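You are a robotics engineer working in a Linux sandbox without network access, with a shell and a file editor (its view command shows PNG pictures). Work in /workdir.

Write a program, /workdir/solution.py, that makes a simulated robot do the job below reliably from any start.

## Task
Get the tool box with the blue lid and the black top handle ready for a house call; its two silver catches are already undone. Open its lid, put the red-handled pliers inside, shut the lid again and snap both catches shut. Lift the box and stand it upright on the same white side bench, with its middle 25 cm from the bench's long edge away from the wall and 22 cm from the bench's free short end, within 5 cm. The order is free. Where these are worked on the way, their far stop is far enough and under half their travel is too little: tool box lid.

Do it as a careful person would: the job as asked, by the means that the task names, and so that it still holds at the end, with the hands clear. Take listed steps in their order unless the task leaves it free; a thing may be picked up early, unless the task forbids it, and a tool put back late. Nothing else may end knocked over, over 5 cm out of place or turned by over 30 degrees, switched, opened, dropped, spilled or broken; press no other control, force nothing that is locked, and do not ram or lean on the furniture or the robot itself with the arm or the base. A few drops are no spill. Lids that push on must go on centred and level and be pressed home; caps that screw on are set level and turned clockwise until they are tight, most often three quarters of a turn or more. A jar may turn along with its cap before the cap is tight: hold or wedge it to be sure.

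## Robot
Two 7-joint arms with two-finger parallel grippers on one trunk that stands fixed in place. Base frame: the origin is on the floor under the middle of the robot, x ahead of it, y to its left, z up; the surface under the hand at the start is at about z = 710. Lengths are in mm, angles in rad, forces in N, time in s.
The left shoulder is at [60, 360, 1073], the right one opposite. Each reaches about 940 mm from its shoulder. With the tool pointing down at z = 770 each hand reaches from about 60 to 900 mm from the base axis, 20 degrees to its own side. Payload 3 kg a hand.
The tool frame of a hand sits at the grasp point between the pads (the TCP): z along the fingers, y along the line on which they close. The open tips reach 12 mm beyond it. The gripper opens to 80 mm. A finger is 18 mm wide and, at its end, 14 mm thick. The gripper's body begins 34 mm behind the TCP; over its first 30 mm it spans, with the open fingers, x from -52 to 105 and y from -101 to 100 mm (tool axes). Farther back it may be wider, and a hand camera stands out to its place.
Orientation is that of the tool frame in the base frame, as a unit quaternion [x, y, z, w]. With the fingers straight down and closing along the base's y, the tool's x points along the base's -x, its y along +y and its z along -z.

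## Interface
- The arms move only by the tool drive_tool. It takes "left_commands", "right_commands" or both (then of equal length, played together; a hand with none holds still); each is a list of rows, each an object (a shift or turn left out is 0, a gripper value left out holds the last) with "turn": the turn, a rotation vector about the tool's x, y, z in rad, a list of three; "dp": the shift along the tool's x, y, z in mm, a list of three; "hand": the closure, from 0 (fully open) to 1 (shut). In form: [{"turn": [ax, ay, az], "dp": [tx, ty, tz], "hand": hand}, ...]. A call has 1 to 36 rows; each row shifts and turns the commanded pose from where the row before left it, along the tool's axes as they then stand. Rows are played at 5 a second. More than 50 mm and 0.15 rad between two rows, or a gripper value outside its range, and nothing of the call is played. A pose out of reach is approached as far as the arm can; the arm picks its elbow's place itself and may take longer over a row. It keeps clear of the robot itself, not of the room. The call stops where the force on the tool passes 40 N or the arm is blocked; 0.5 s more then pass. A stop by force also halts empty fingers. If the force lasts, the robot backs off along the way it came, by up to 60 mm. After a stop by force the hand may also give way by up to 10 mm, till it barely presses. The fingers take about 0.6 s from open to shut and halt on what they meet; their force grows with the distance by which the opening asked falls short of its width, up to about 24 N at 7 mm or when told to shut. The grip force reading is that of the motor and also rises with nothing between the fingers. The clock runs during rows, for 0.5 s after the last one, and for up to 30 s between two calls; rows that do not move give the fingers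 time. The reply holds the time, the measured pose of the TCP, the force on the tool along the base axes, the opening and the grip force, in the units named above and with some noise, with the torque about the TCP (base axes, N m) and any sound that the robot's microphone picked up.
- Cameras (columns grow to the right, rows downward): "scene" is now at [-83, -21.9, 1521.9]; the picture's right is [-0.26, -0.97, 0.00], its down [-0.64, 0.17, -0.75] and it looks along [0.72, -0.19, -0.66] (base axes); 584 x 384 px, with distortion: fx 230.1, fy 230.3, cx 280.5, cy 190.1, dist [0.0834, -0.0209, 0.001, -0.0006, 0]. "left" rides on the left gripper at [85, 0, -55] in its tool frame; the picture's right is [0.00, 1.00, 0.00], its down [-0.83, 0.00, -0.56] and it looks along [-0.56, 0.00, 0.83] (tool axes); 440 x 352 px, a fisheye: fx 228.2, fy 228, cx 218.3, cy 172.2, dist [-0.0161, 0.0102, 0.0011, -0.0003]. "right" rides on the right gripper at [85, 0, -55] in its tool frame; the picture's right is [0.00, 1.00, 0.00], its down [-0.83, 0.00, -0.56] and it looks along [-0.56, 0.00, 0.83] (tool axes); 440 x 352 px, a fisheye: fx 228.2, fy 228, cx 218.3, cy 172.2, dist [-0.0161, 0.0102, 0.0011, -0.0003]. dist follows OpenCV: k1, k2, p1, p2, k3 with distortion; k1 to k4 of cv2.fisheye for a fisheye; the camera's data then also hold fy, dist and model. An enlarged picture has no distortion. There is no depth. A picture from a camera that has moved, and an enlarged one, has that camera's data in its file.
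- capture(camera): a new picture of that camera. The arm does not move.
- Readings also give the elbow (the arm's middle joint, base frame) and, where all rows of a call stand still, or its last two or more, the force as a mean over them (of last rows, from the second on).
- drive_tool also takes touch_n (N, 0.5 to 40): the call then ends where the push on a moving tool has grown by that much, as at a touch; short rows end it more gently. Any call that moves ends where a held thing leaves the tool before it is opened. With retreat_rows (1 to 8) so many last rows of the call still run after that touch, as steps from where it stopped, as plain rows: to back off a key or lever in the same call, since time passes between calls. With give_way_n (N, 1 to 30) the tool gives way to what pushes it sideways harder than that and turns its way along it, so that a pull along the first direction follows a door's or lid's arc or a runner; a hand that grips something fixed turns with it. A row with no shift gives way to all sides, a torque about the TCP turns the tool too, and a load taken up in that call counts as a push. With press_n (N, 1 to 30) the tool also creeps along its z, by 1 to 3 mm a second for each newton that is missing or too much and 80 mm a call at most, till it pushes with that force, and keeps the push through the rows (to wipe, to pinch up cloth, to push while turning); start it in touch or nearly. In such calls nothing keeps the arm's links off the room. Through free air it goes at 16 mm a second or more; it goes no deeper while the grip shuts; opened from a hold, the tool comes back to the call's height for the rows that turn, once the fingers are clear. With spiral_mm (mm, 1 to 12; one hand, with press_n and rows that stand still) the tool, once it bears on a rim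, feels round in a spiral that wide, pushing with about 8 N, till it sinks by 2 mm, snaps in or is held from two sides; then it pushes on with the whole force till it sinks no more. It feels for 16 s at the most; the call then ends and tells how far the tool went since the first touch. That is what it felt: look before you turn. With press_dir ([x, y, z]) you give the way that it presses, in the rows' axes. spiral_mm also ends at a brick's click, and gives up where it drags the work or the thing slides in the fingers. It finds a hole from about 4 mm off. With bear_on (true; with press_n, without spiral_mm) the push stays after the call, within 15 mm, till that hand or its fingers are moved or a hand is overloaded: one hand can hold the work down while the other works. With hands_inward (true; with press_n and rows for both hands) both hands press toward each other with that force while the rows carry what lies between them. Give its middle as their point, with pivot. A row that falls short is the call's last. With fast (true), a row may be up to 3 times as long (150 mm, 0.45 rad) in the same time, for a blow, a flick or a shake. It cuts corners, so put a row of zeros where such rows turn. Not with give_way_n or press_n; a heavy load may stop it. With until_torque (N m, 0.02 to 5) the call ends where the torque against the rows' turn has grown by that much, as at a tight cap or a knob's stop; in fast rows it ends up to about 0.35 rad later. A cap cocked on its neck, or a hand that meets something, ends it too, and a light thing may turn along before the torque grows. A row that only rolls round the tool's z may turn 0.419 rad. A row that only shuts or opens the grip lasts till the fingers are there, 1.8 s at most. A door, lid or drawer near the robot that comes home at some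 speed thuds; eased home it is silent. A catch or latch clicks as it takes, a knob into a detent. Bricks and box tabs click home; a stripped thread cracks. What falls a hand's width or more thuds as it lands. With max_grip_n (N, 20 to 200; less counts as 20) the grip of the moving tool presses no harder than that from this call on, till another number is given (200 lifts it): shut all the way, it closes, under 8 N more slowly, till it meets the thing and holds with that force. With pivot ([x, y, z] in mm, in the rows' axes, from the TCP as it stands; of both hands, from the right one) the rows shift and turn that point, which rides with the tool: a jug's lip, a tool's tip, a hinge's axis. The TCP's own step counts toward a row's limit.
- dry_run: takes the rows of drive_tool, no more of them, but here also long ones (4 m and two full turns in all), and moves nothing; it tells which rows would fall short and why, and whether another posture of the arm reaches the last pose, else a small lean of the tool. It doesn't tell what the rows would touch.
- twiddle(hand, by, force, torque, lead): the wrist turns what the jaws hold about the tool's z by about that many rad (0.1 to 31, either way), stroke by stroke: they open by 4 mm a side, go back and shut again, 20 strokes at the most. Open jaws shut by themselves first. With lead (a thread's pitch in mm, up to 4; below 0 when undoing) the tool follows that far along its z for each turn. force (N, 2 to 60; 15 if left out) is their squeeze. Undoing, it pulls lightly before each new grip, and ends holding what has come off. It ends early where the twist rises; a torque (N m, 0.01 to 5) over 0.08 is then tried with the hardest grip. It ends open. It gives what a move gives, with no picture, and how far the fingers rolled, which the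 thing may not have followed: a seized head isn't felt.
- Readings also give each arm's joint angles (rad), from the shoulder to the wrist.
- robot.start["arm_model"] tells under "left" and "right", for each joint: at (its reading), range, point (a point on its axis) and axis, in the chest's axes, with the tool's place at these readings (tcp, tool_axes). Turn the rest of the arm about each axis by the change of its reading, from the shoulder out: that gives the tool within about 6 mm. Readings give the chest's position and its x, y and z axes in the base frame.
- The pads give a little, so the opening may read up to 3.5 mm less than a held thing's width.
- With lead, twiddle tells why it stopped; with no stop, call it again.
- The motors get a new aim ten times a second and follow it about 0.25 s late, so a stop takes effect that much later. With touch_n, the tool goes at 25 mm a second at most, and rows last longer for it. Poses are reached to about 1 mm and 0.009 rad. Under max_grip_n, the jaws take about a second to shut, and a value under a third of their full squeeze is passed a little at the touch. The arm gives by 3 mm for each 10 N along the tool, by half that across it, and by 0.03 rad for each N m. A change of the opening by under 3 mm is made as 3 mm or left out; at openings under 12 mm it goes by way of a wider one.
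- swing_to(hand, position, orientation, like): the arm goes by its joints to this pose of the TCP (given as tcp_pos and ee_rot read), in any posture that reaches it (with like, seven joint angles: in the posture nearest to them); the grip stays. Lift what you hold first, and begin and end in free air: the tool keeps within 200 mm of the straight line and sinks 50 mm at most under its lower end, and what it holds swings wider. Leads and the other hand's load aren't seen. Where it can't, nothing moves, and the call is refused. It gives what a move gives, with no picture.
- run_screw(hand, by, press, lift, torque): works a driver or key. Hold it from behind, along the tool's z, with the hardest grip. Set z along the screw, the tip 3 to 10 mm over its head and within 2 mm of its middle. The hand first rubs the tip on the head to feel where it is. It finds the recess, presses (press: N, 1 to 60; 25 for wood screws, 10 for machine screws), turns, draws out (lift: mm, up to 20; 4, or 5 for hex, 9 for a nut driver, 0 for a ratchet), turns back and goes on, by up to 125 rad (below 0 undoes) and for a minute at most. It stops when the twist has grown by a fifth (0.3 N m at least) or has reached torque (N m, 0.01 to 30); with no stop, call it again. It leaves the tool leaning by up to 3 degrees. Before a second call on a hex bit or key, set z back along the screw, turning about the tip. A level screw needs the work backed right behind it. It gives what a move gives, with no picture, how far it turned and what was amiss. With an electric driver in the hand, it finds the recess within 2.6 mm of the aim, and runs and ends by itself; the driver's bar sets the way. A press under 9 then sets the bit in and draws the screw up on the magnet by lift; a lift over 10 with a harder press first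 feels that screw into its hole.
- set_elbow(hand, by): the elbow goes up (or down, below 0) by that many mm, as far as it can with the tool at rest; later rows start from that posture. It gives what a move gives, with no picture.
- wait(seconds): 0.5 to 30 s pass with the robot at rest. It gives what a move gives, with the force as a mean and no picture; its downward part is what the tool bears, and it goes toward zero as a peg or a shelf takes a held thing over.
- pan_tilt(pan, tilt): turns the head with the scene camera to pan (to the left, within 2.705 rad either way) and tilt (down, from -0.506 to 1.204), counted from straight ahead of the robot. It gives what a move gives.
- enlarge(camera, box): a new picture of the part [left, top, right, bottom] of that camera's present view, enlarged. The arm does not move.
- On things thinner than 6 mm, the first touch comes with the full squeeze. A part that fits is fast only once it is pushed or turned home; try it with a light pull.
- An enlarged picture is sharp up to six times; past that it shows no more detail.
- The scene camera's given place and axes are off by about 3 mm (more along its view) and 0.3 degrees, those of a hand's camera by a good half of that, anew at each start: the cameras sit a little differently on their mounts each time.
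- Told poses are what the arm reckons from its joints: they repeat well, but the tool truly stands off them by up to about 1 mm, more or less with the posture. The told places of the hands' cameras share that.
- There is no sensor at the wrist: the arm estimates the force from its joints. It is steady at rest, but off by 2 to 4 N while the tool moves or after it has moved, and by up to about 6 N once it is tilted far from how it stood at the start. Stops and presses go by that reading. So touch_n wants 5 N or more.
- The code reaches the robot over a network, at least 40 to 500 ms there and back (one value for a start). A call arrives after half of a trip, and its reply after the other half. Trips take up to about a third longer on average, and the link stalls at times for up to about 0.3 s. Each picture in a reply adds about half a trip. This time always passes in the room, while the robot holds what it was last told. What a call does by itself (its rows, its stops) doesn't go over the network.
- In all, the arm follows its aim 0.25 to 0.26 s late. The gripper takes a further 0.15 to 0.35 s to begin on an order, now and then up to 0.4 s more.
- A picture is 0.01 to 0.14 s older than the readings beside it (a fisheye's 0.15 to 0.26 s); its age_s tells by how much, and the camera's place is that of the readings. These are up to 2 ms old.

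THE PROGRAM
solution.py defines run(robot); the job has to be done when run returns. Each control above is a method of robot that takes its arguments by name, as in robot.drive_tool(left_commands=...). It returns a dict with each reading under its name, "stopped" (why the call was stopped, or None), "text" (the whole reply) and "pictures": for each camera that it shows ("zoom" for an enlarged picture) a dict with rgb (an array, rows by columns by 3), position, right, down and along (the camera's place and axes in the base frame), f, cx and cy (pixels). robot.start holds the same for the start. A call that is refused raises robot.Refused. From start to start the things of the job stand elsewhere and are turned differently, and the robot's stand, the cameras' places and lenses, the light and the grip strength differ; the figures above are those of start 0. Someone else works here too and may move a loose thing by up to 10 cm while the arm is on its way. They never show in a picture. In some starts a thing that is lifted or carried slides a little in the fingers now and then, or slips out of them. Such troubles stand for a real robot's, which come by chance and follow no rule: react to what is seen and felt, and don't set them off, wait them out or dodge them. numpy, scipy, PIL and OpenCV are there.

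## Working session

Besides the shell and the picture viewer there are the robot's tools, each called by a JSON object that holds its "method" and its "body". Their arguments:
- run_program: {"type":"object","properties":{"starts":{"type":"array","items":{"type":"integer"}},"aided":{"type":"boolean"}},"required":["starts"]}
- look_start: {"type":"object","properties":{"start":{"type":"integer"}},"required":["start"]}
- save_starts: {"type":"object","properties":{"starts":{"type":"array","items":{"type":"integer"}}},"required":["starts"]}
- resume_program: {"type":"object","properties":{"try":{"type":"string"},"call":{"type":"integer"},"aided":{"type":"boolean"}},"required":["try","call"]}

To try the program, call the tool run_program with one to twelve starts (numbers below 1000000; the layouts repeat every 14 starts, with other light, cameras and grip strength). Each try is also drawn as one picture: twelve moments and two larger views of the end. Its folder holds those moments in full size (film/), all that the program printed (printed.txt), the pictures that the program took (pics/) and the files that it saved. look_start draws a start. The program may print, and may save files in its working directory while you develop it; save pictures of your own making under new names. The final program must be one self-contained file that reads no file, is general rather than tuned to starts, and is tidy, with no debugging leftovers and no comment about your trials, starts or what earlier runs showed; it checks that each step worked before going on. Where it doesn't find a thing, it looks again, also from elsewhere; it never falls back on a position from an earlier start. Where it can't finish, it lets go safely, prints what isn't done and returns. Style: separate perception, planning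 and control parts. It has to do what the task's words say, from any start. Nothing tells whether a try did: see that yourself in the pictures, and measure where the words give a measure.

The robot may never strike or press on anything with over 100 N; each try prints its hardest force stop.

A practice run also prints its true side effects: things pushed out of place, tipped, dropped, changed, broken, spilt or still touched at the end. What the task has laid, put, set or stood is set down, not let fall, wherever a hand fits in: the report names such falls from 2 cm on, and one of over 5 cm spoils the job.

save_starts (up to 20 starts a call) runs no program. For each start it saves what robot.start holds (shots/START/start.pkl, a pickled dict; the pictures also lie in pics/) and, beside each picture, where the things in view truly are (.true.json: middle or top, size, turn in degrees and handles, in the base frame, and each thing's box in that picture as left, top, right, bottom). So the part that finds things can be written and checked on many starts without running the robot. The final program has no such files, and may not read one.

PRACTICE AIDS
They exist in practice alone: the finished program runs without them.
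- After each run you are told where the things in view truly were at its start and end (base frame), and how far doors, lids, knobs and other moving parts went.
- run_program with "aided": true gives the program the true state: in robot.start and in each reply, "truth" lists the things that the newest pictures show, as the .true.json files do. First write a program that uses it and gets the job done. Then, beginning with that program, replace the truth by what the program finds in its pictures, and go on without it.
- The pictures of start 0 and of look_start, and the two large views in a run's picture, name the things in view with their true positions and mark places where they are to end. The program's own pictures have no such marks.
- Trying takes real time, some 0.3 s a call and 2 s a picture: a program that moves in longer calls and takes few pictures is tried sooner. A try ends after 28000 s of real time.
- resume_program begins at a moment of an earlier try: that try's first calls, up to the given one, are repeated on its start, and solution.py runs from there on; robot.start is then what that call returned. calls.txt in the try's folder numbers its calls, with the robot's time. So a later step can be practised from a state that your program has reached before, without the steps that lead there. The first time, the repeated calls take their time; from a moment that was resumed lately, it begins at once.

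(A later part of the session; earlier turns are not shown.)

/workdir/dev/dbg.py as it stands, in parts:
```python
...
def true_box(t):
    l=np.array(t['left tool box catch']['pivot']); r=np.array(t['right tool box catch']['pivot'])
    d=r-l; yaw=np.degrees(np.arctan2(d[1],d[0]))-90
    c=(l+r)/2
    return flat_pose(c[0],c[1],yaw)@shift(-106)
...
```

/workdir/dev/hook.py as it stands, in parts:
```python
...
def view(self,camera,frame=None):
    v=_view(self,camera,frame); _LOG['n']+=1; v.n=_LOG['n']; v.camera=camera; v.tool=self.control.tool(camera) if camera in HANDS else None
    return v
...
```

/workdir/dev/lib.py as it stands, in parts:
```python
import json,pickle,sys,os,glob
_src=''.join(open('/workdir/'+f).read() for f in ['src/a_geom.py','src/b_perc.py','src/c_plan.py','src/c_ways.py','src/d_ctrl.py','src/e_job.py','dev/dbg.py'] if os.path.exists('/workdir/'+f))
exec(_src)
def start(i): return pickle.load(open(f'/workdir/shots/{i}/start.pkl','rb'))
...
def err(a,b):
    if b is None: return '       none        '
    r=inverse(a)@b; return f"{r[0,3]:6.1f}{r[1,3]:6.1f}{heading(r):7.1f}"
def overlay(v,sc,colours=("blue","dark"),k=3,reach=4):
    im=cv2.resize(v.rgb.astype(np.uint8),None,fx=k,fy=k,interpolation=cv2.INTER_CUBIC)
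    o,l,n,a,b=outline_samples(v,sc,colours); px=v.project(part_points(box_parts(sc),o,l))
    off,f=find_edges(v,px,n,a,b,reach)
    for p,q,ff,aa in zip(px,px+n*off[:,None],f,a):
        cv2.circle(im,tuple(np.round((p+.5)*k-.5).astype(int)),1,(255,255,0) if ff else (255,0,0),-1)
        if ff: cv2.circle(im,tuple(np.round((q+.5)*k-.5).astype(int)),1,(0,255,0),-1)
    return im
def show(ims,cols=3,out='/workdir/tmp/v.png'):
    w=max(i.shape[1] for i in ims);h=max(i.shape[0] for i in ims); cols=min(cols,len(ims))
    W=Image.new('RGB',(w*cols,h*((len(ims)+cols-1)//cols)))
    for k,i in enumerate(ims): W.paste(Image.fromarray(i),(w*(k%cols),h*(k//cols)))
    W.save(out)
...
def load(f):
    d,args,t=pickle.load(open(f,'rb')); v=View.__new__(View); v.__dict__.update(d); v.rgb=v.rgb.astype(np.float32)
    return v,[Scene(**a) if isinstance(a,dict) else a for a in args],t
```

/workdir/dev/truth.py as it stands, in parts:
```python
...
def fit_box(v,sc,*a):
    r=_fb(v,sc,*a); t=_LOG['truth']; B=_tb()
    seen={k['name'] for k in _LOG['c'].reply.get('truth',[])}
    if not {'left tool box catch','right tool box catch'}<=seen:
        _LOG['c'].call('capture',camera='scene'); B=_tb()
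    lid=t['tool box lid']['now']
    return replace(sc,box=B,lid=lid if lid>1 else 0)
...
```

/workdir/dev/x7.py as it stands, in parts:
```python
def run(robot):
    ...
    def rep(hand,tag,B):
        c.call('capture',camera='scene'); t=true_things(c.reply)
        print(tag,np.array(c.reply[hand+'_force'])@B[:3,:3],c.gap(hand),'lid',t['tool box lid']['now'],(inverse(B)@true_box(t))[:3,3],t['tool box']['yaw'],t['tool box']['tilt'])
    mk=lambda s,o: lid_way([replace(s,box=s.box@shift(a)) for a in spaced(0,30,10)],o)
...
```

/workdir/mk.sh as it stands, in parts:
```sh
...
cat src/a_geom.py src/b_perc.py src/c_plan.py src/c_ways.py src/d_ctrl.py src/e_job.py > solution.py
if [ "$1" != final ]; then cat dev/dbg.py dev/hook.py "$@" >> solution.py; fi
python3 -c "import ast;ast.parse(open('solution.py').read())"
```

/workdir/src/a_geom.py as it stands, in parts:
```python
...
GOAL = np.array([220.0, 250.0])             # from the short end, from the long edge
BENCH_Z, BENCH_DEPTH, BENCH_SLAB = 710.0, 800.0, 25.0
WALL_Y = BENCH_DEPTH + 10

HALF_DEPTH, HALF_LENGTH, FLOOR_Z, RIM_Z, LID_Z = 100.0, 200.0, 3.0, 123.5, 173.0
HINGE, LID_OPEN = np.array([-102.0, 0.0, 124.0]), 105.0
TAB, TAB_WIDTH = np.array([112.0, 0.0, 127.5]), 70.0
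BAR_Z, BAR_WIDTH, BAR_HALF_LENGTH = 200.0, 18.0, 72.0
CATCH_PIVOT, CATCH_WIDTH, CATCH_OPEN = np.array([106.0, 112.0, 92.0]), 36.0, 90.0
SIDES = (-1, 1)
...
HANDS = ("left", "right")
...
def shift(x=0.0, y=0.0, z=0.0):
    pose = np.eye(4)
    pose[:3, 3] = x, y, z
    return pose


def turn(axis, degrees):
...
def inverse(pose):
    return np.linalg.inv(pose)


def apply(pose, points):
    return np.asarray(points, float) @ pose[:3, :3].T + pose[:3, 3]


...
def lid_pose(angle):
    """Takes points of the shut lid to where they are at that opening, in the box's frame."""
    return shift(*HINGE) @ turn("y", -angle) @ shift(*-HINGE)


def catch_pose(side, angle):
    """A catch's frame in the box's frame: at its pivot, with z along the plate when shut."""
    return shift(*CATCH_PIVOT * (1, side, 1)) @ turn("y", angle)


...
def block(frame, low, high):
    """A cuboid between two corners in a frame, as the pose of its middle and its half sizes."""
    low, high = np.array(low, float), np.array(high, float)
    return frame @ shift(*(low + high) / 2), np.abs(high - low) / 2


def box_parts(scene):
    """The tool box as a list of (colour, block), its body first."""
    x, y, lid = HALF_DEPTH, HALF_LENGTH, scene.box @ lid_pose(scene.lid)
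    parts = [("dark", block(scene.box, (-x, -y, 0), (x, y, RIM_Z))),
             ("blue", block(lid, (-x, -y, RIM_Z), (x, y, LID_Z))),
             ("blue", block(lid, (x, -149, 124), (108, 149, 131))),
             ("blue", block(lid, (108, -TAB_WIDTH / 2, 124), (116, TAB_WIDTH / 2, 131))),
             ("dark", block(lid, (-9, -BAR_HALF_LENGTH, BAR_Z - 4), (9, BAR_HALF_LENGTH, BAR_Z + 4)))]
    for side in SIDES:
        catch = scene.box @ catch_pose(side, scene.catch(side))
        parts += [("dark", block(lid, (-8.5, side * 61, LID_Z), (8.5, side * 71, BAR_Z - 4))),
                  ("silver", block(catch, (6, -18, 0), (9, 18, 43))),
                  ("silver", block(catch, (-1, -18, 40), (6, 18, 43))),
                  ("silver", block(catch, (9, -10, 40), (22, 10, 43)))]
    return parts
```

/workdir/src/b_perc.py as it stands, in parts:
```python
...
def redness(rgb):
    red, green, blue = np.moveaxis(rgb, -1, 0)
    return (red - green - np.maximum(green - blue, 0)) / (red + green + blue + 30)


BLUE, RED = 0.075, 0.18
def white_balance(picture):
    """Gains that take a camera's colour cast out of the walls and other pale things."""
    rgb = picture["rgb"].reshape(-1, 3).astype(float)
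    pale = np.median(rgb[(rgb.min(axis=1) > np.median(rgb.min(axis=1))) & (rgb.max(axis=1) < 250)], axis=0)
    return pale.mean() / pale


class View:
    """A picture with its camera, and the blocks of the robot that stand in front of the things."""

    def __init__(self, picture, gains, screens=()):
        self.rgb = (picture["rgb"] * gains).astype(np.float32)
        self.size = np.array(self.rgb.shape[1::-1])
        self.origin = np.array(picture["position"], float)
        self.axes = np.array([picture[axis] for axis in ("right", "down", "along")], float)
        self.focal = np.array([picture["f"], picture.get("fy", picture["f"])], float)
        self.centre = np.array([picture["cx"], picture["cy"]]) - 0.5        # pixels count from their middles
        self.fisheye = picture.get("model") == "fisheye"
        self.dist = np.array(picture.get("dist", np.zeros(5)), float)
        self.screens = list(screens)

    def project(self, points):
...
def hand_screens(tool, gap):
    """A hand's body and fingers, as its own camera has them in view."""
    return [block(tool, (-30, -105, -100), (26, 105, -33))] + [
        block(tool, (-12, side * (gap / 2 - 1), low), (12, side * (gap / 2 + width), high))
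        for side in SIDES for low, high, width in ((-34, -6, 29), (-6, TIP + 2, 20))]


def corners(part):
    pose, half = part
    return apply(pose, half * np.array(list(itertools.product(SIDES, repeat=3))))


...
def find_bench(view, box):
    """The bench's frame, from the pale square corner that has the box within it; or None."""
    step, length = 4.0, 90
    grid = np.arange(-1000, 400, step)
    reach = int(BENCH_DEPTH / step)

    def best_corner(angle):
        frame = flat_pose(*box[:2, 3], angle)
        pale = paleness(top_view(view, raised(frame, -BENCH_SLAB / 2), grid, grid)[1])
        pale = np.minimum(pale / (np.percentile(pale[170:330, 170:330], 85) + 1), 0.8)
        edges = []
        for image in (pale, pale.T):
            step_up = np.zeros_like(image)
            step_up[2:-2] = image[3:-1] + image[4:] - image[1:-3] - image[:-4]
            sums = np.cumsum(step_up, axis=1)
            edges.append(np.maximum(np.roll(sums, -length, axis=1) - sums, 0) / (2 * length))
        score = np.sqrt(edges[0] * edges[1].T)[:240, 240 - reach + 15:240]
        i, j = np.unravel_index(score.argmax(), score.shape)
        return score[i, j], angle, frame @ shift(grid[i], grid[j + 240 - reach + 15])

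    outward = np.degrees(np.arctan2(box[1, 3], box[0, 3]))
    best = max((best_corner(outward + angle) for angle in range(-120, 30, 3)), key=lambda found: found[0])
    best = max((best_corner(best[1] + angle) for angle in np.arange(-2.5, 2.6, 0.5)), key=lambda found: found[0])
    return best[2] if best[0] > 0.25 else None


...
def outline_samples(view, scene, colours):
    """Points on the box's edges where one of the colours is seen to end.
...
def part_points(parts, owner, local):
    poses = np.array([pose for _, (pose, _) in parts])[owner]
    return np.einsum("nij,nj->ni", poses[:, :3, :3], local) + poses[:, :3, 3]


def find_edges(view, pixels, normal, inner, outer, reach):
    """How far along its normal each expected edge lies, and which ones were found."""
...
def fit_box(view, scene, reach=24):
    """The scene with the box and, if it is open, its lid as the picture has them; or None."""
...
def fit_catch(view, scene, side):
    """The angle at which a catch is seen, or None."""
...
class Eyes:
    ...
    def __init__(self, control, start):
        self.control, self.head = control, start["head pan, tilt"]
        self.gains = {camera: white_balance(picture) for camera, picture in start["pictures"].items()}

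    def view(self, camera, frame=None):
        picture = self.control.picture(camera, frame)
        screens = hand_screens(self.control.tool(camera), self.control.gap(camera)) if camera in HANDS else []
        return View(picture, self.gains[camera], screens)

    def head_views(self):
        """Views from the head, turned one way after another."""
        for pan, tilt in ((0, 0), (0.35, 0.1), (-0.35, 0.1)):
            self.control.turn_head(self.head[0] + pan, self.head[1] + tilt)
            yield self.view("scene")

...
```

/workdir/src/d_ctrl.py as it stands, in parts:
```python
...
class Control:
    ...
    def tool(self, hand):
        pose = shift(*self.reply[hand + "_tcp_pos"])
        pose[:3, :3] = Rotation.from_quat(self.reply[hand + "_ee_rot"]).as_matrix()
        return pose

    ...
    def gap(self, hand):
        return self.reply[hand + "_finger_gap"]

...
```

View /workdir/tmp/v.png

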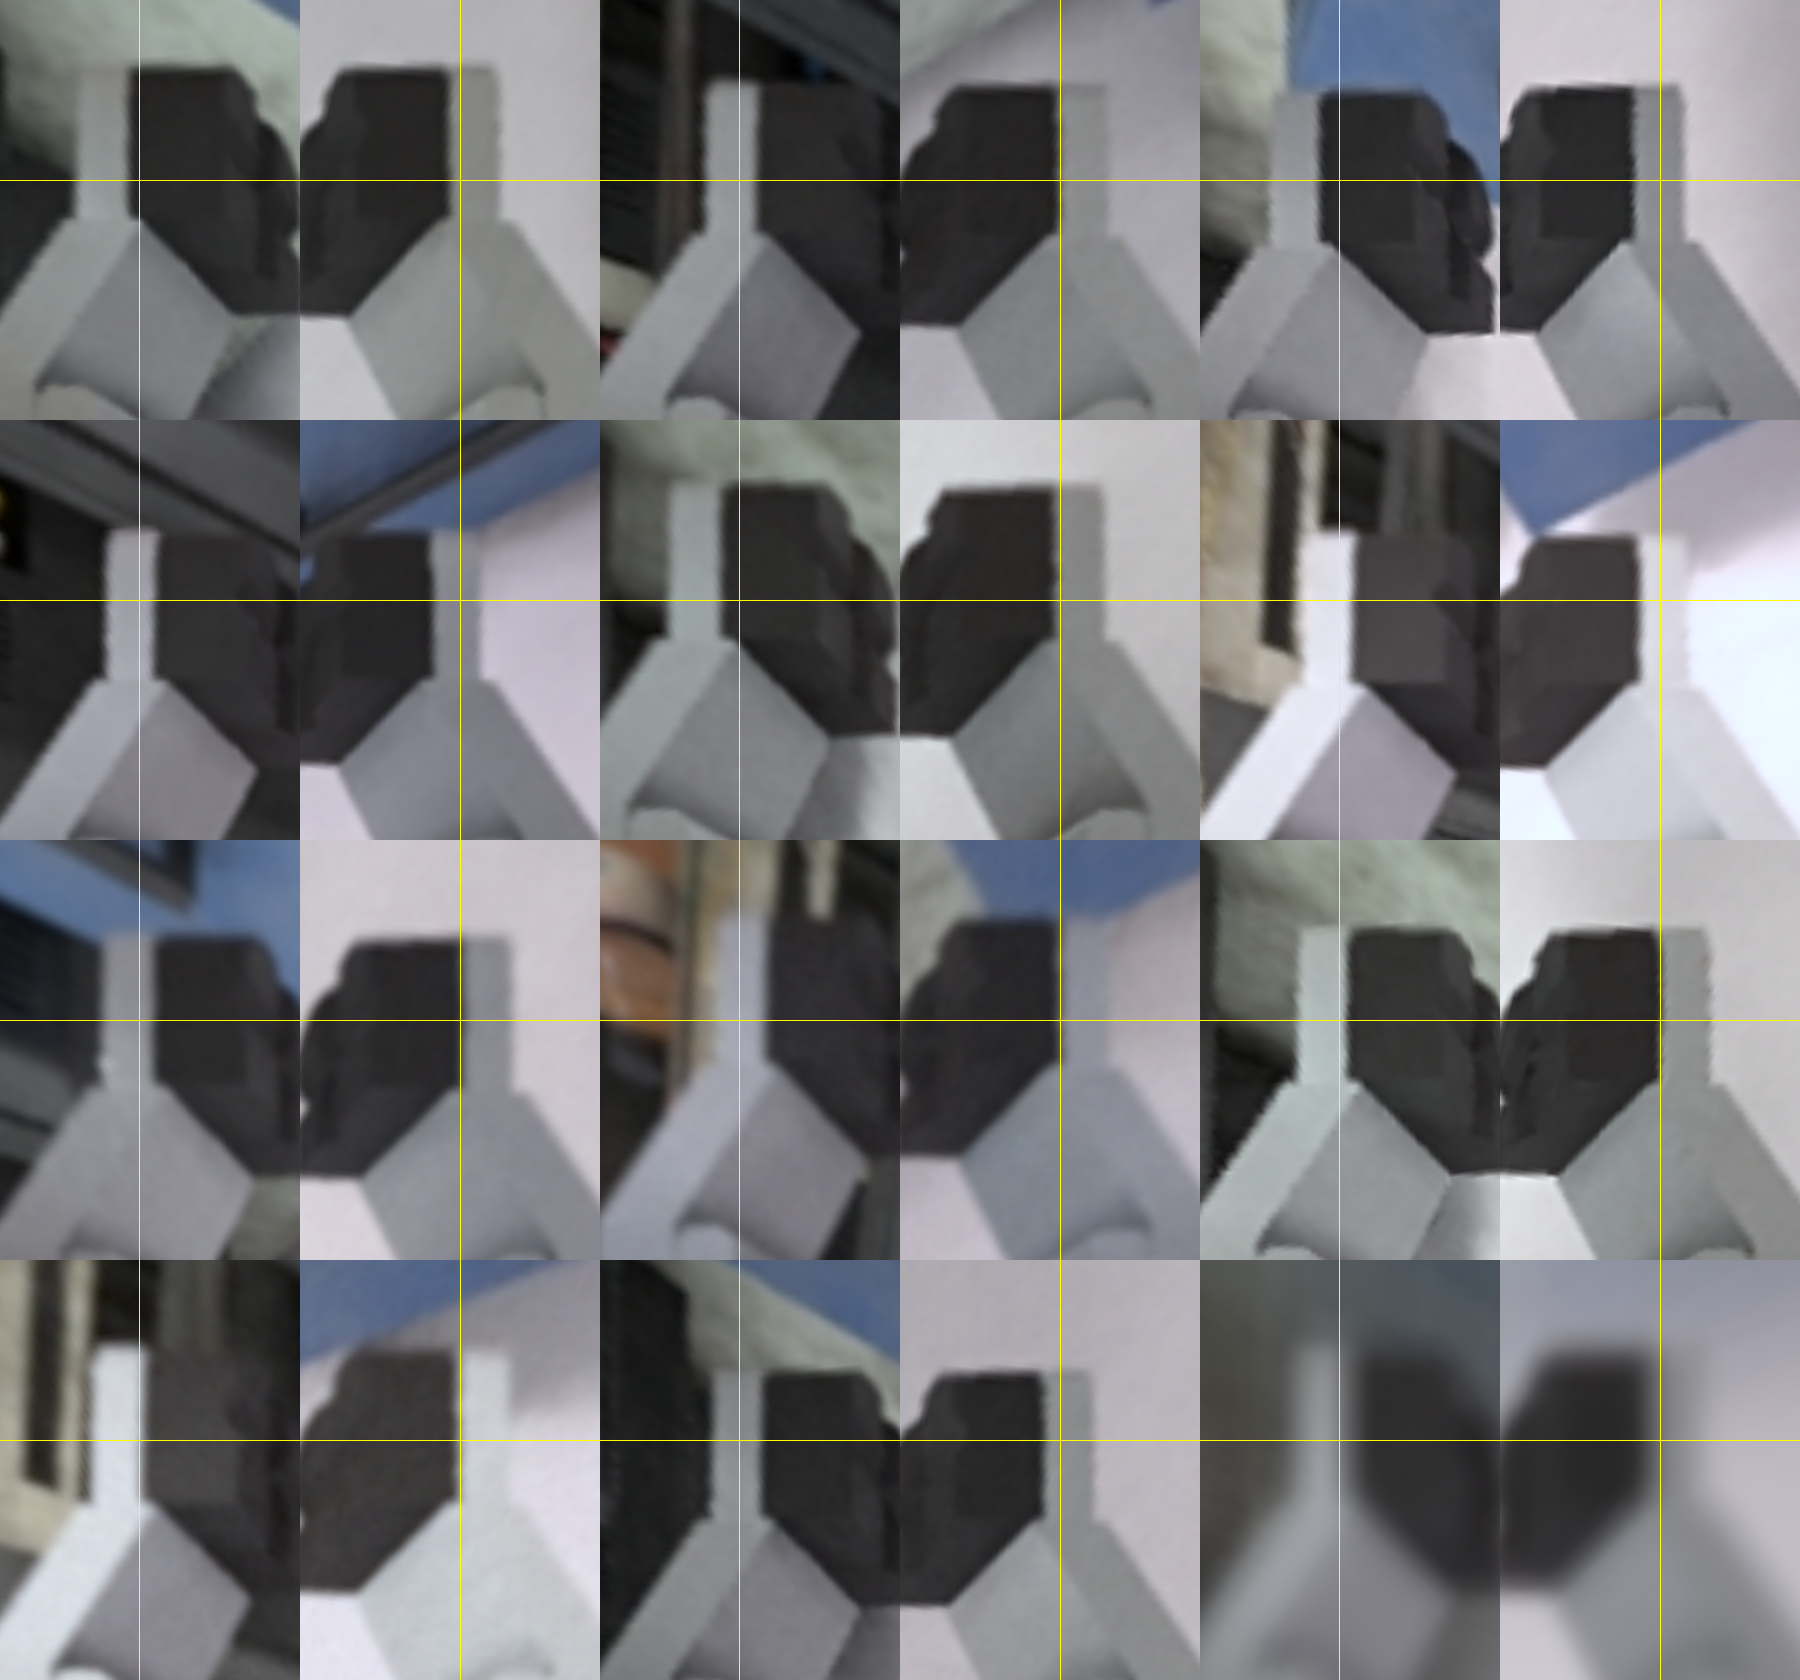

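```bash
cd /workdir && python3 - <<'E'
p='src/b_perc.py'; s=open(p).read()
s=s.replace('''def corners(part):''','''def mount_error(view, tool, gap):
    """How far a hand's camera sits from its told place, in the tool's axes, as its fingers show it."""
    seam = np.vstack([np.linspace((9, 9.5, -4), (9, 9.5, 7), 14), np.linspace((7, 8.7, -6.3), (-7, 8.7, -6.3), 14)])
    off_pad = np.repeat([(0, 1, 0), (0, 0, -1)], 14, axis=0)
    error = np.zeros(3)
    for step in (1.0, 0.3, 0.1):
        errors = error + step * np.array(list(itertools.product(range(-5, 6), repeat=3)))
        contrast = 0
        for side, sign in itertools.product(SIDES, repeat=2):
            points = (seam + (0, gap / 2, 0) + sign * max(step, 0.5) * off_pad) * (1, side, 1)
            colours = view.colours(view.project(apply(tool, points - errors[:, None])))
            contrast = contrast + sign * np.sqrt(colours.sum(axis=-1)).mean(axis=1)
        error = errors[np.argmax(contrast - 0.03 * np.sum(errors ** 2, axis=1))]
    return error


def corners(part):''')
open(p,'w').write(s)
E
cat > tmp/c2.py <<'E'
exec(open('/workdir/dev/lib.py').read())
np.set_printoptions(precision=2)
def tool_of(st,h):
    p=shift(*st[h+'_tcp_pos']); p[:3,:3]=Rotation.from_quat(st[h+'_ee_rot']).as_matrix(); return p
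E=[]; t0=time.time()
for i in range(54):
    st=start(i)
    for h in HANDS:
        v=View(st['pictures'][h],white_balance(st['pictures'][h])); T=tool_of(st,h)
        E.append(mount_error(v,T,st[h+'_finger_gap']))
E=np.array(E); print(E.mean(0),E.std(0),np.abs(E-E.mean(0)).max(0),time.time()-t0); print(E[2:6],E[32:34])
for f in sorted(glob.glob('runs/026_start16/*_box.pkl'))+sorted(glob.glob('runs/023_start2/*_box.pkl')):
    v,a,t=load(f)
    if v.camera!='scene': print(f,v.camera,mount_error(v,v.tool,79.9))
E
python3 tmp/c2.py
```

```text
[ 0.69  0.04 -1.  ] [1.4  1.06 1.79] [3.61 3.06 5.4 ] 10.54434871673584
[[-0.2  2.4 -0.3]
 [ 2.7  0.6 -0.4]
 [-1.7  1.2 -1.6]
 [ 1.9  0.4  0.6]] [[ 2.3 -0.3  0. ]
 [-1.8 -0.3  1.3]]
runs/026_start16/05_box.pkl right [-1.4 -0.6  1.5]
runs/026_start16/06_box.pkl left [ 2.2 -1.7 -0.3]
runs/026_start16/07_box.pkl left [ 2.5 -1.2 -0.5]
runs/026_start16/08_box.pkl right [-1.4 -0.8  1.6]
runs/026_start16/09_box.pkl right [-1.4 -0.4  1.3]
runs/026_start16/10_box.pkl right [-1.5 -0.7  1.3]
runs/026_start16/11_box.pkl left [ 2.6 -0.2  0. ]
runs/023_start2/07_box.pkl left [-1.7  1.8 -1. ]
runs/023_start2/12_box.pkl left [-1.4  1.9 -1.3]
runs/023_start2/13_box.pkl left [-1.5  1.7 -1.3]
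```

```bash
cd /workdir && sed -i 's/np.linspace((9, 9.5, -4), (9, 9.5, 7), 14), np.linspace((7, 8.7, -6.3), (-7, 8.7, -6.3), 14)/np.linspace((9, 8.9, -4), (9, 8.9, 7), 14), np.linspace((7, 8.1, -6.3), (-7, 8.1, -6.3), 14)/' src/b_perc.py && python3 tmp/c2.py | head -1; cat > tmp/ov2.py <<'E'
exec(open('/workdir/dev/lib.py').read())
ims=[]
for f in sys.argv[2:]:
    v,args,t=load(f); sc=args[0]; k=int(sys.argv[1])
    if v.camera!='scene' and not hasattr(v,'cal'): v.origin=v.origin+v.tool[:3,:3]@mount_error(v,v.tool,79.9)
    sc=replace(sc,box=true_box(t),lid=t['tool box lid']['now'],catches=(t['left tool box catch']['now'],t['right tool box catch']['now']))
    im=overlay(v,sc,("blue","dark","silver"),k=k,reach=6)[:290*k]
    ims.append(np.ascontiguousarray(im))
show(ims,2)
E
R=runs/026_start16; python3 tmp/ov2.py 3 $R/05_box.pkl $R/06_box.pkl $R/10_box.pkl $R/11_box.pkl
```

```text
[-0.23  0.04 -0.38] [1.39 1.05 1.77] [3.63 3.06 5.32] 10.526403188705444
```

View /workdir/tmp/v.png

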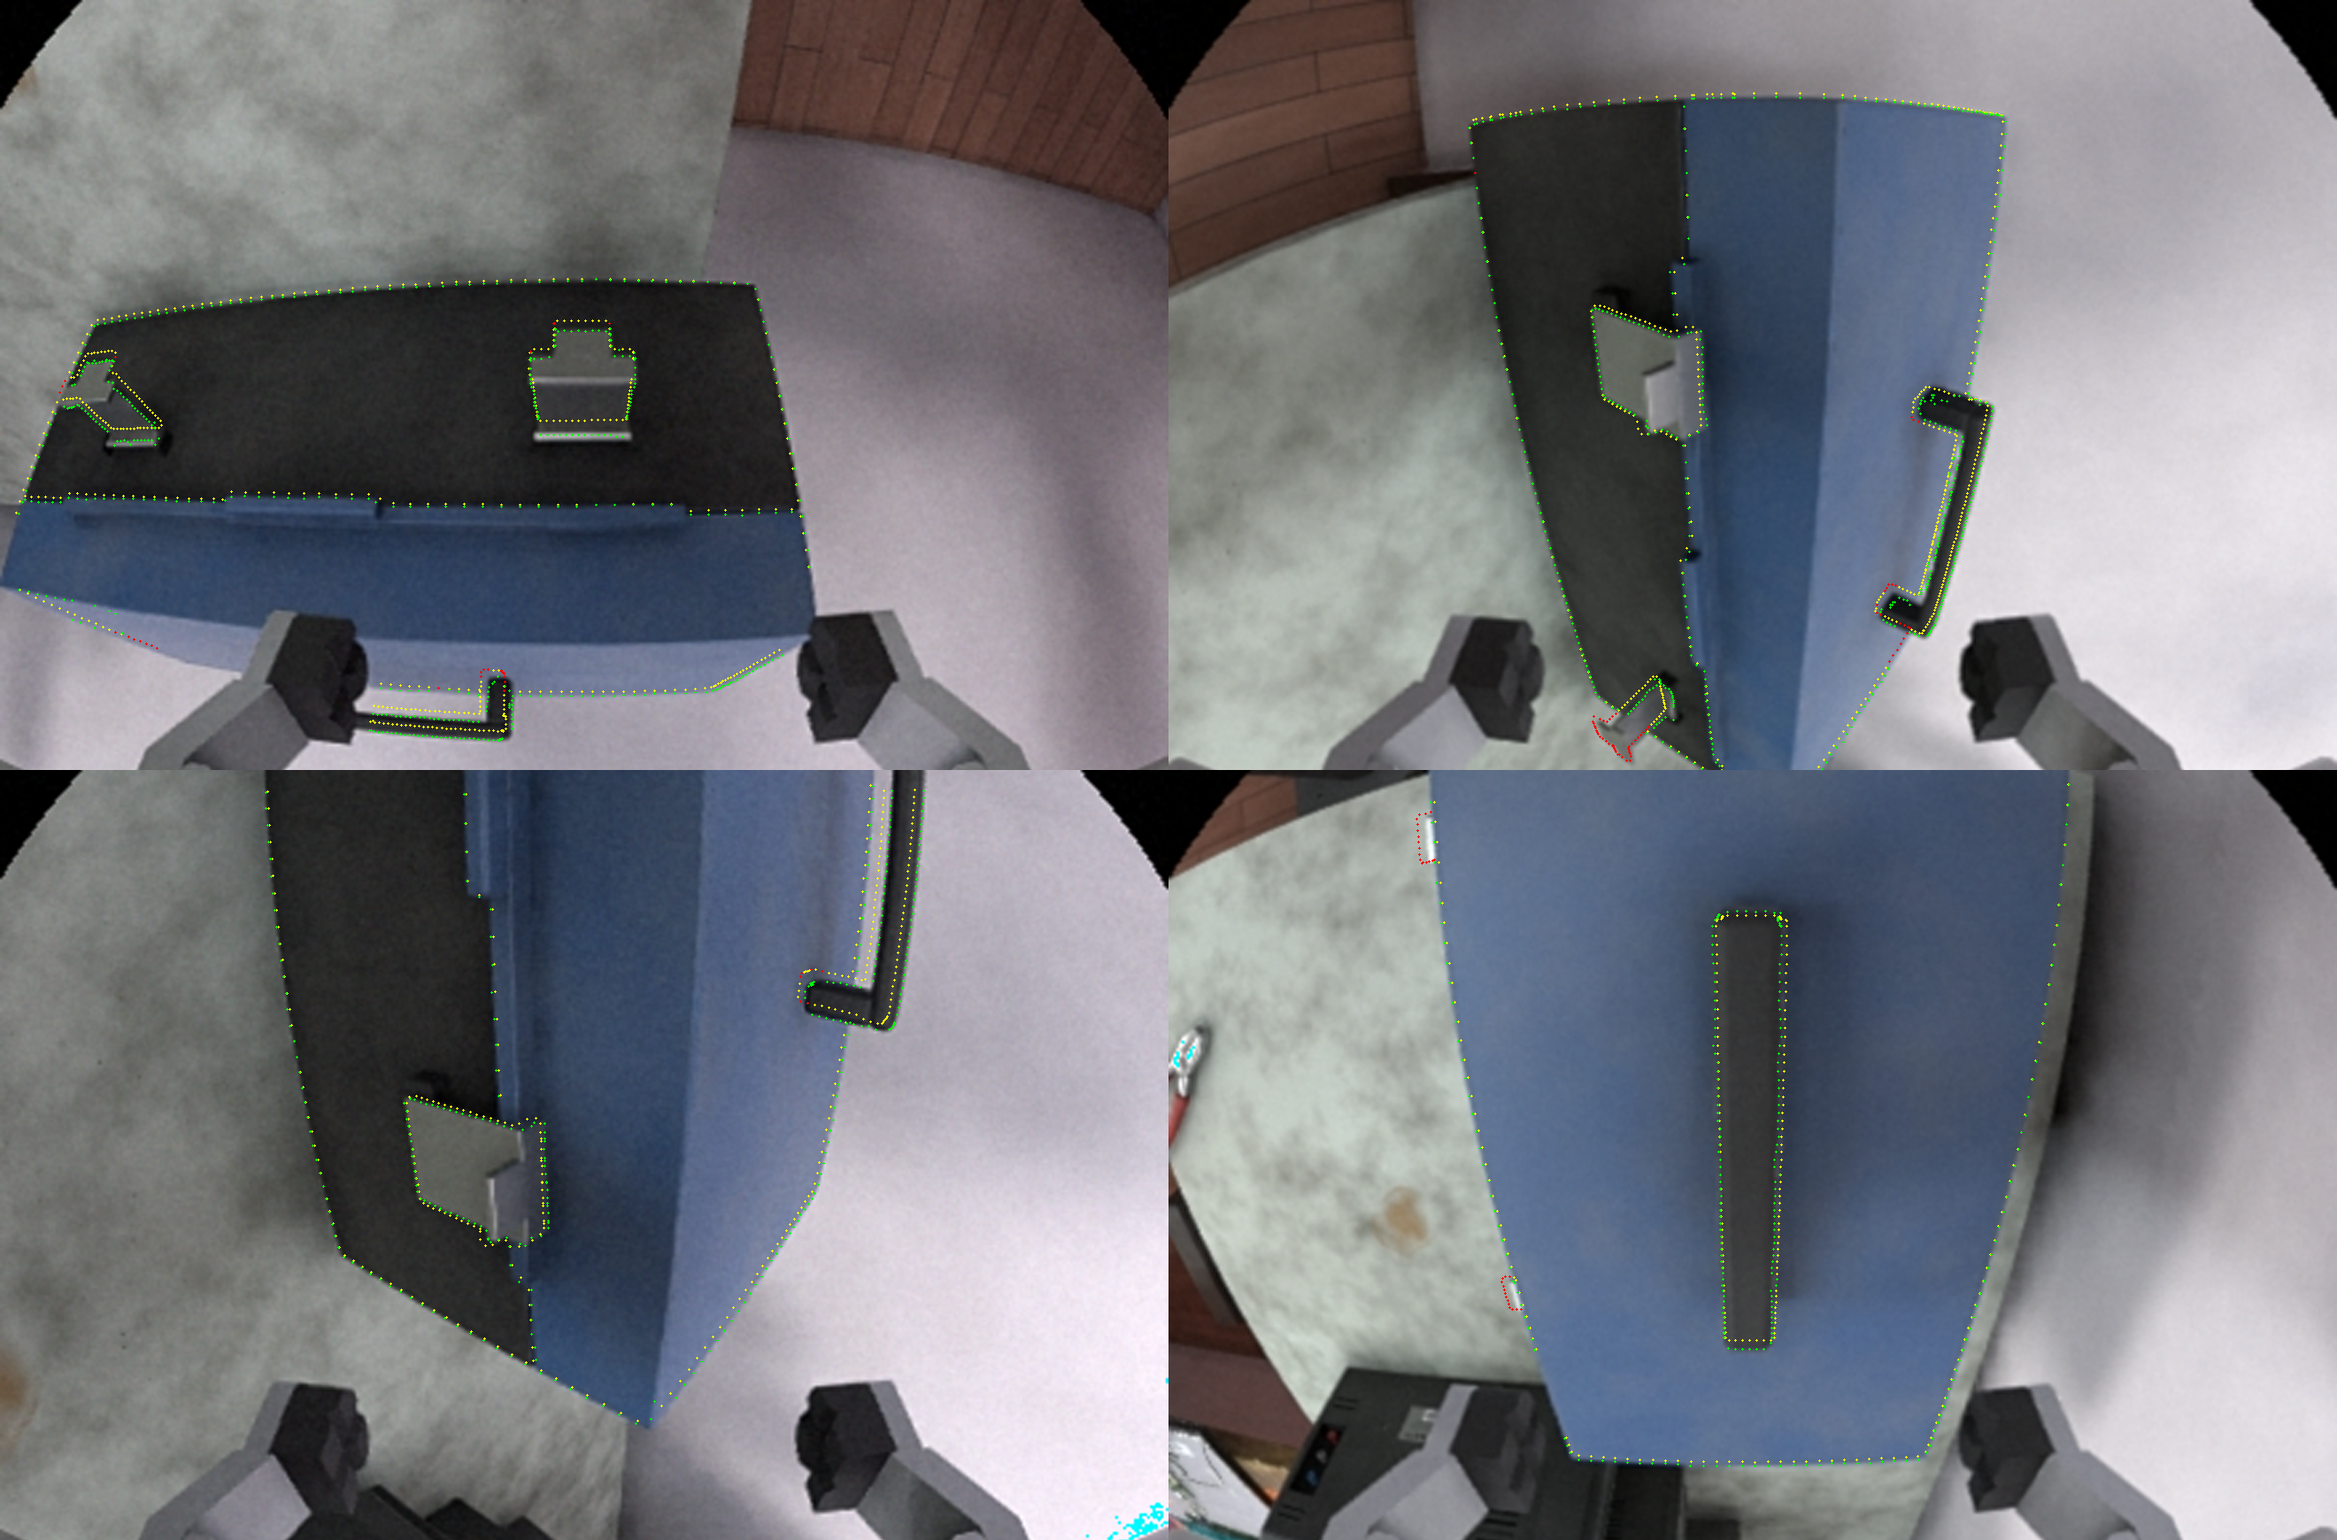

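```bash
cd /workdir && cat > tmp/cal.py <<'E'
exec(open('/workdir/dev/lib.py').read())
np.set_printoptions(precision=2)
D=dict(x=100,y=200,rim=123.5,lid0=123.5,lid=174,sx=108,sy=149,sz0=124,sz1=131,tx=116,ty=35,bx=8.5,by=72,bz0=200,bz1=208,px=7,py0=61,py1=71,
       cx0=4,cx1=7,cy=18,cz0=0,cz1=43,hx=-1,hz=40,thx=20,thy=10,rr=3,hgx=-102,hgz=124)
names=list(D)
def box_parts(scene):
    d=type('o',(),D); H=np.array([d.hgx,0,d.hgz]); lid=scene.box@shift(*H)@turn('y',-scene.lid)@shift(*-H); x,y=d.x,d.y
    parts=[("dark", block(scene.box, (-x, -y, 0), (x, y, d.rim))),
             ("blue", block(lid, (-x, -y, d.lid0), (x, y, d.lid))),
             ("blue", block(lid, (x, -d.sy, d.sz0), (d.sx, d.sy, d.sz1))),
             ("blue", block(lid, (d.sx, -d.ty, d.sz0), (d.tx, d.ty, d.sz1))),
             ("dark", block(lid, (-d.bx, -d.by, d.bz0), (d.bx, d.by, d.bz1)))]
    for side in SIDES:
        catch = scene.box @ catch_pose(side, scene.catch(side))
        parts += [("dark", block(lid, (-d.px, side * d.py0, d.lid), (d.px, side * d.py1, d.bz0))),
                  ("silver", block(catch, (d.cx0, -d.cy, d.cz0), (d.cx1, d.cy, d.cz1))),
                  ("silver", block(catch, (d.hx, -d.cy, d.hz), (d.cx0, d.cy, d.cz1))),
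                  ("silver", block(catch, (d.cx1, -d.thy, d.hz), (d.thx, d.thy, d.cz1))),
                  ("silver", block(catch, (-d.rr, -d.cy, -d.rr), (d.cx0, d.cy, d.rr)))]
    return parts
V=[]
for f in sys.argv[1:]:
    v,a,t=load(f)
    if v.camera=='scene': continue
    if not hasattr(v,'cal'): v.origin=v.origin+v.tool[:3,:3]@mount_error(v,v.tool,79.9)
    V.append((f,v,replace(a[0],box=true_box(t),lid=t['tool box lid']['now'],catches=(t['left tool box catch']['now'],t['right tool box catch']['now']))))
X=np.r_[[D[n] for n in names],np.zeros(6*len(V))]; X0=X.copy(); N=len(names)
def scene_of(X,k):
    p=X[N+6*k:N+6*k+6]; s=V[k][2]
    return replace(s,box=s.box@shift(*p[:3])@Rot(p[3:]))
def Rot(p): return turn('z',p[0])@turn('x',p[1])@turn('y',p[2])
from scipy.sparse import lil_matrix
for it in range(4):
    D.update(zip(names,X)); S=[]
    for k,(f,v,s) in enumerate(V):
        sc=scene_of(X,k); o,l,n,a,b=outline_samples(v,sc,("blue","dark","silver")); parts=box_parts(sc)
        px=v.project(part_points(parts,o,l)); off,fd=find_edges(v,px,n,a,b,4 if it<2 else 3)
        half=np.array([h for _,(_,h) in parts])
        S.append((o[fd],(l/half[o])[fd],n[fd],(px+n*off[:,None])[fd]))
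    def res(X):
        D.update(zip(names,X)); r=[]
        for k,(f,v,s) in enumerate(V):
            o,u,n,e=S[k]; parts=box_parts(scene_of(X,k)); half=np.array([h for _,(_,h) in parts])
            r.append(np.sum((v.project(part_points(parts,o,u*half[o]))-e)*n,1))
        return np.r_[np.concatenate(r),(X-X0)[:N]/3,(X[N:].reshape(-1,6)/(.7,.7,.5,.25,.1,.1)).ravel()*1.0]
    def rob(X):
        r=res(X); m=len(r)-len(X); r[:m]=np.sign(r[:m])*np.sqrt(np.log1p((r[:m]/.6)**2))*.6*.7; return r
    X=least_squares(rob,X,max_nfev=8).x
    r=res(X)[:-len(X)]; print(it,len(r),np.median(np.abs(r)))
print({n:round(x,1) for n,x in zip(names,X.tolist())})
for k,(f,v,s) in enumerate(V): print(f[5:],v.camera,X[N+6*k:N+6*k+6])
E
time python3 tmp/cal.py runs/022_start1/05_box.pkl runs/023_start2/{07,13}_box.pkl runs/026_start16/*_box.pkl runs/028_start1/03_box.pkl runs/029_start11/03_box.pkl
```

```text
0 5075 0.20730934969876244
1 5110 0.20030295795392045
2 5073 0.1944560109429854
3 5061 0.19430916686895927
{'x': 99.6, 'y': 199.9, 'rim': 123.9, 'lid0': 124.1, 'lid': 174.8, 'sx': 108.2, 'sy': 149.5, 'sz0': 124.1, 'sz1': 132.5, 'tx': 115.4, 'ty': 34.4, 'bx': 8.2, 'by': 73.2, 'bz0': 198.7, 'bz1': 207.0, 'px': 7.2, 'py0': 64.1, 'py1': 74.3, 'cx0': 4.3, 'cx1': 6.2, 'cy': 17.6, 'cz0': -3.0, 'cz1': 42.6, 'hx': -3.9, 'hz': 41.4, 'thx': 18.5, 'thy': 9.9, 'rr': 1.4, 'hgx': -100.9, 'hgz': 125.3}
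022_start1/05_box.pkl left [ 0.94 -1.58 -0.03  0.38  0.04  0.02]
023_start2/07_box.pkl left [ 2.09 -0.4  -1.04 -0.08  0.01  0.09]
023_start2/13_box.pkl left [-0.72  0.47 -0.61 -0.23 -0.02 -0.01]
026_start16/05_box.pkl right [-0.1  -0.69  1.38  0.26  0.08 -0.02]
026_start16/06_box.pkl left [0.88 0.82 0.44 0.15 0.03 0.04]
026_start16/07_box.pkl left [1.   0.73 1.02 0.21 0.04 0.04]
026_start16/08_box.pkl right [ 0.6  -0.39  0.91  0.26  0.06  0.  ]
026_start16/09_box.pkl right [1.23 0.82 0.34 0.1  0.01 0.01]
026_start16/10_box.pkl right [1.13 0.84 0.22 0.09 0.03 0.02]
026_start16/11_box.pkl left [ 0.37  0.6   0.25  0.13 -0.    0.11]
028_start1/03_box.pkl right [ 0.13 -1.64  0.65  0.36  0.05  0.  ]
029_start11/03_box.pkl left [ 1.43  1.6  -0.72 -0.14  0.06 -0.03]
real	0m22.619s
user	0m25.252s
sys	0m0.200s
```

```bash
cd /workdir && python3 - <<'E'
p='src/a_geom.py'; s=open(p).read()
s=s.replace('''BENCH_Z, BENCH_DEPTH, BENCH_SLAB = 710.0, 800.0, 25.0
WALL_Y = BENCH_DEPTH + 10
''','''BENCH_Z, BENCH_DEPTH, BENCH_SLAB = 710.0, 800.0, 25.0
''')
s=s.replace("100.0, 200.0, 3.0, 123.5, 173.0","100.0, 200.0, 3.0, 124.0, 175.0")
s=s.replace("np.array([112.0, 0.0, 127.5]), 70.0","np.array([112.0, 0.0, 128.0]), 70.0")
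s=s.replace("200.0, 18.0, 72.0","203.0, 17.0, 74.0")
a=s.index('             ("blue", block(lid, (x, -149'); b=s.index('    return parts')
s=s[:a]+'''             ("blue", block(lid, (x, -150, RIM_Z), (108, 150, 132))),
             ("blue", block(lid, (108, -TAB_WIDTH / 2, RIM_Z), (115.7, TAB_WIDTH / 2, 132))),
             ("dark", block(lid, (-BAR_WIDTH / 2, -BAR_HALF_LENGTH, BAR_Z - 4),
                            (BAR_WIDTH / 2, BAR_HALF_LENGTH, BAR_Z + 4)))]
    for side in SIDES:
        catch = scene.box @ catch_pose(side, scene.catch(side))
        parts += [("dark", block(lid, (-7, side * 64, LID_Z), (7, side * BAR_HALF_LENGTH, BAR_Z - 4))),
                  ("silver", block(catch, (4.2, -17.7, -3), (6.2, 17.7, 43))),
                  ("silver", block(catch, (-2, -17.7, -2), (4.2, 17.7, 2))),
                  ("silver", block(catch, (-4, -17.7, 41), (4.2, 17.7, 43))),
                  ("silver", block(catch, (6.2, -10, 41), (18.5, 10, 43)))]
'''+s[b:]
open(p,'w').write(s)
for p in ('src/c_plan.py','src/c_ways.py'):
    s=open(p).read().replace('WALL_Y','BENCH_DEPTH'); open(p,'w').write(s)
p='src/b_perc.py'; s=open(p).read()
s=s.replace('''        self.gains = {camera: white_balance(picture) for camera, picture in start["pictures"].items()}

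    def view(self, camera, frame=None):
        picture = self.control.picture(camera, frame)
        screens = hand_screens(self.control.tool(camera), self.control.gap(camera)) if camera in HANDS else []
        return View(picture, self.gains[camera], screens)
''','''        self.gains = {camera: white_balance(picture) for camera, picture in start["pictures"].items()}
        self.mounts = {hand: mount_error(View(start["pictures"][hand], self.gains[hand]),
                                         control.tool(hand), control.gap(hand)) for hand in HANDS}

    def view(self, camera, frame=None):
        view = View(self.control.picture(camera, frame), self.gains[camera])
        if camera in HANDS:
            tool = self.control.tool(camera)
            view.origin += tool[:3, :3] @ self.mounts[camera]
            view.screens = hand_screens(tool, self.control.gap(camera))
        return view
''')
s=s.replace("def __init__(self, picture, gains, screens=()):","def __init__(self, picture, gains):").replace("self.screens = list(screens)","self.screens = []")
s=s.replace("(9, 8.9, -4), (9, 8.9, 7), 14), np.linspace((7, 8.1, -6.3), (-7, 8.1, -6.3)","(9, 9, -4), (9, 9, 7), 14), np.linspace((7, 8.2, -6), (-7, 8.2, -6)")
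open(p,'w').write(s)
p='dev/hook.py'; s=open(p).read()
s=s.replace("v.camera=camera;","v.camera=camera; v.cal=True;")
open(p,'w').write(s)
p='dev/lib.py'; s=open(p).read()
s=s.replace("    return v,[Scene","    if getattr(v,'camera','scene')!='scene' and not hasattr(v,'cal') and 'held' not in f:\n        v.origin=v.origin+v.tool[:3,:3]@mount_error(v,v.tool,79.9); v.cal=True\n    return v,[Scene")
open(p,'w').write(s)
E
python3 tmp/c2.py | head -1
cat > tmp/f1.py <<'E'
exec(open('/workdir/dev/lib.py').read())
for f in sys.argv[1:]:
    v,a,t=load(f); sc=a[0]; B=true_box(t)
    sc=replace(sc,box=B@shift(6,-5)@turn('z',1))
    if sc.lid==0: sc.catches=tuple(min(90,t[k+' tool box catch']['now']+3) for k in ('left','right'))
    r=fit_box(v,sc); x=''
    if r and os.path.exists(f.replace('box','catch')):
        side=load(f.replace('box','catch'))[1][1]; x=f"catch {fit_catch(v,r,side)} true {t[('left','right')[side>0]+' tool box catch']['now']}"
    print(f[5:],v.camera,err(B,r and r.box),f'{fit_box.last[1]:.2f} dz {fit_box.last[0][2]:.1f} lid {r and r.lid:.1f}', 'tab',r and (apply(inverse(B)@r.box@lid_pose(r.lid),TAB)-apply(lid_pose(t['tool box lid']['now']),TAB)),x)
E
python3 tmp/f1.py runs/022_start1/{02,05}_box.pkl runs/023_start2/{02,07,13,17}_box.pkl runs/026_start16/*_box.pkl runs/028_start1/03_box.pkl runs/029_start11/0{2,3}_box.pkl
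```

```text
[-0.09  0.04 -0.19] [1.38 1.06 1.78] [3.59 3.06 5.41] 9.231617450714111
022_start1/02_box.pkl scene   -4.2   2.2    0.2 0.99 dz 0.6 lid 0.0 tab [-4.2  2.5  0. ] 
022_start1/05_box.pkl left    0.3  -1.7    0.5 0.98 dz -0.3 lid 0.0 tab [ 0.3 -0.7  0. ] 
023_start2/02_box.pkl scene   -5.7  -1.6    0.4 0.89 dz -0.5 lid 0.0 tab [-5.7 -0.7  0. ] 
023_start2/07_box.pkl left    1.6  -0.5   -0.1 1.00 dz -2.3 lid 0.0 tab [ 1.6 -0.6  0. ] 
023_start2/13_box.pkl left    0.8   0.5   -0.2 0.99 dz -2.8 lid 104.6 tab [2.3 1.1 0.4] 
023_start2/17_box.pkl scene   -5.4  -2.3    0.4 0.87 dz -0.2 lid 104.9 tab [-5.2 -3.6  0.1] 
026_start16/02_box.pkl scene    3.4   3.8   -0.3 0.96 dz 1.5 lid 0.0 tab [3.4 3.3 0. ] 
026_start16/04_box.pkl scene    3.2   3.9   -0.1 0.93 dz 1.5 lid 0.0 tab [3.2 3.7 0. ] 
026_start16/05_box.pkl right   -0.4  -0.7    0.5 0.89 dz 1.1 lid 0.0 tab [-0.4  0.3  0. ] catch 88.31611876811624 true 90.0
026_start16/06_box.pkl left    0.5   0.8    0.1 0.89 dz 0.2 lid 0.0 tab [0.5 1.  0. ] catch 9.30710214496354 true 8.4
026_start16/07_box.pkl left    0.5   0.6    0.2 0.79 dz 0.7 lid 0.0 tab [0.5 1.  0. ] catch 0.8892756034174809 true 0.0
026_start16/08_box.pkl right   -0.1  -0.6    0.4 0.98 dz 0.6 lid 0.0 tab [-0.1  0.2  0. ] catch 89.85003760698427 true 90.0
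026_start16/09_box.pkl right    1.0   0.3    0.1 1.00 dz 0.2 lid 0.0 tab [1.  0.6 0. ] catch 9.38193958549831 true 8.9
026_start16/10_box.pkl right    0.8   0.6    0.2 0.97 dz -0.0 lid 0.0 tab [0.8 1.  0. ] catch 1.1046971105650938 true 0.0
026_start16/11_box.pkl left    0.8   0.9    0.2 0.99 dz -0.6 lid 0.0 tab [0.8 1.3 0. ] 
026_start16/13_box.pkl scene    5.1   2.5   -0.2 0.98 dz 1.3 lid 0.0 tab [5.1 2.1 0. ] 
028_start1/03_box.pkl right   -0.4  -1.8    0.5 0.97 dz 0.1 lid 0.0 tab [-0.4 -0.8  0. ] 
029_start11/02_box.pkl scene    4.1   7.9   -0.4 0.98 dz 2.4 lid 0.0 tab [4.1 7.1 0. ] 
029_start11/03_box.pkl left    0.7   2.0   -0.0 0.97 dz -1.3 lid 0.0 tab [0.7 1.9 0. ] 
```

```bash
cd /workdir && cat > tmp/f2.py <<'E'
exec(open('/workdir/dev/lib.py').read())
ims=[]
for f in sys.argv[1:]:
    v,a,t=load(f); r=redness(cv2.GaussianBlur(v.rgb,(0,0),.7))
    im=cv2.applyColorMap((r*500).clip(0,255).astype(np.uint8),cv2.COLORMAP_JET)[...,::-1].copy()
    im[np.abs(r-RED)<.006]=255
    ims.append(im); print(f,a, np.percentile(r[r>RED],[10,50,90]).round(2).tolist())
show(ims,3)
E
R=runs/023_start2; python3 tmp/f2.py $R/{14,19,24,20,27}_pliers.pkl $R/15_held.pkl
```

```text
runs/023_start2/14_pliers.pkl [array([ 387.5, -218.1,  710. ]), 220] [0.2, 0.24, 0.27]
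runs/023_start2/19_pliers.pkl [array([605.5,   2.3, 718. ]), 80] [0.23, 0.29, 0.32]
runs/023_start2/24_pliers.pkl [array([607. ,   1.1, 718. ]), 80] [0.23, 0.29, 0.32]
runs/023_start2/20_pliers.pkl [array([451.8,  15.2, 710. ]), 220] [0.22, 0.29, 0.33]
runs/023_start2/27_pliers.pkl [array([470.5,  21.4, 710. ]), 220] [0.21, 0.27, 0.3]
runs/023_start2/15_held.pkl [array([[   0.2,    1. ,   -0. ,  375.3],
       [   1. ,   -0.2,    0. , -241.6],
       [  -0. ,   -0. ,   -1. ,  875.2],
       [   0. ,    0. ,    0. ,    1. ]]), array([[-1., -0.,  0., 24.],
       [-0.,  1., -0.,  0.],
       [ 0., -0., -1., 16.],
       [ 0.,  0.,  0.,  1.]])] [0.2, 0.25, 0.29]
```

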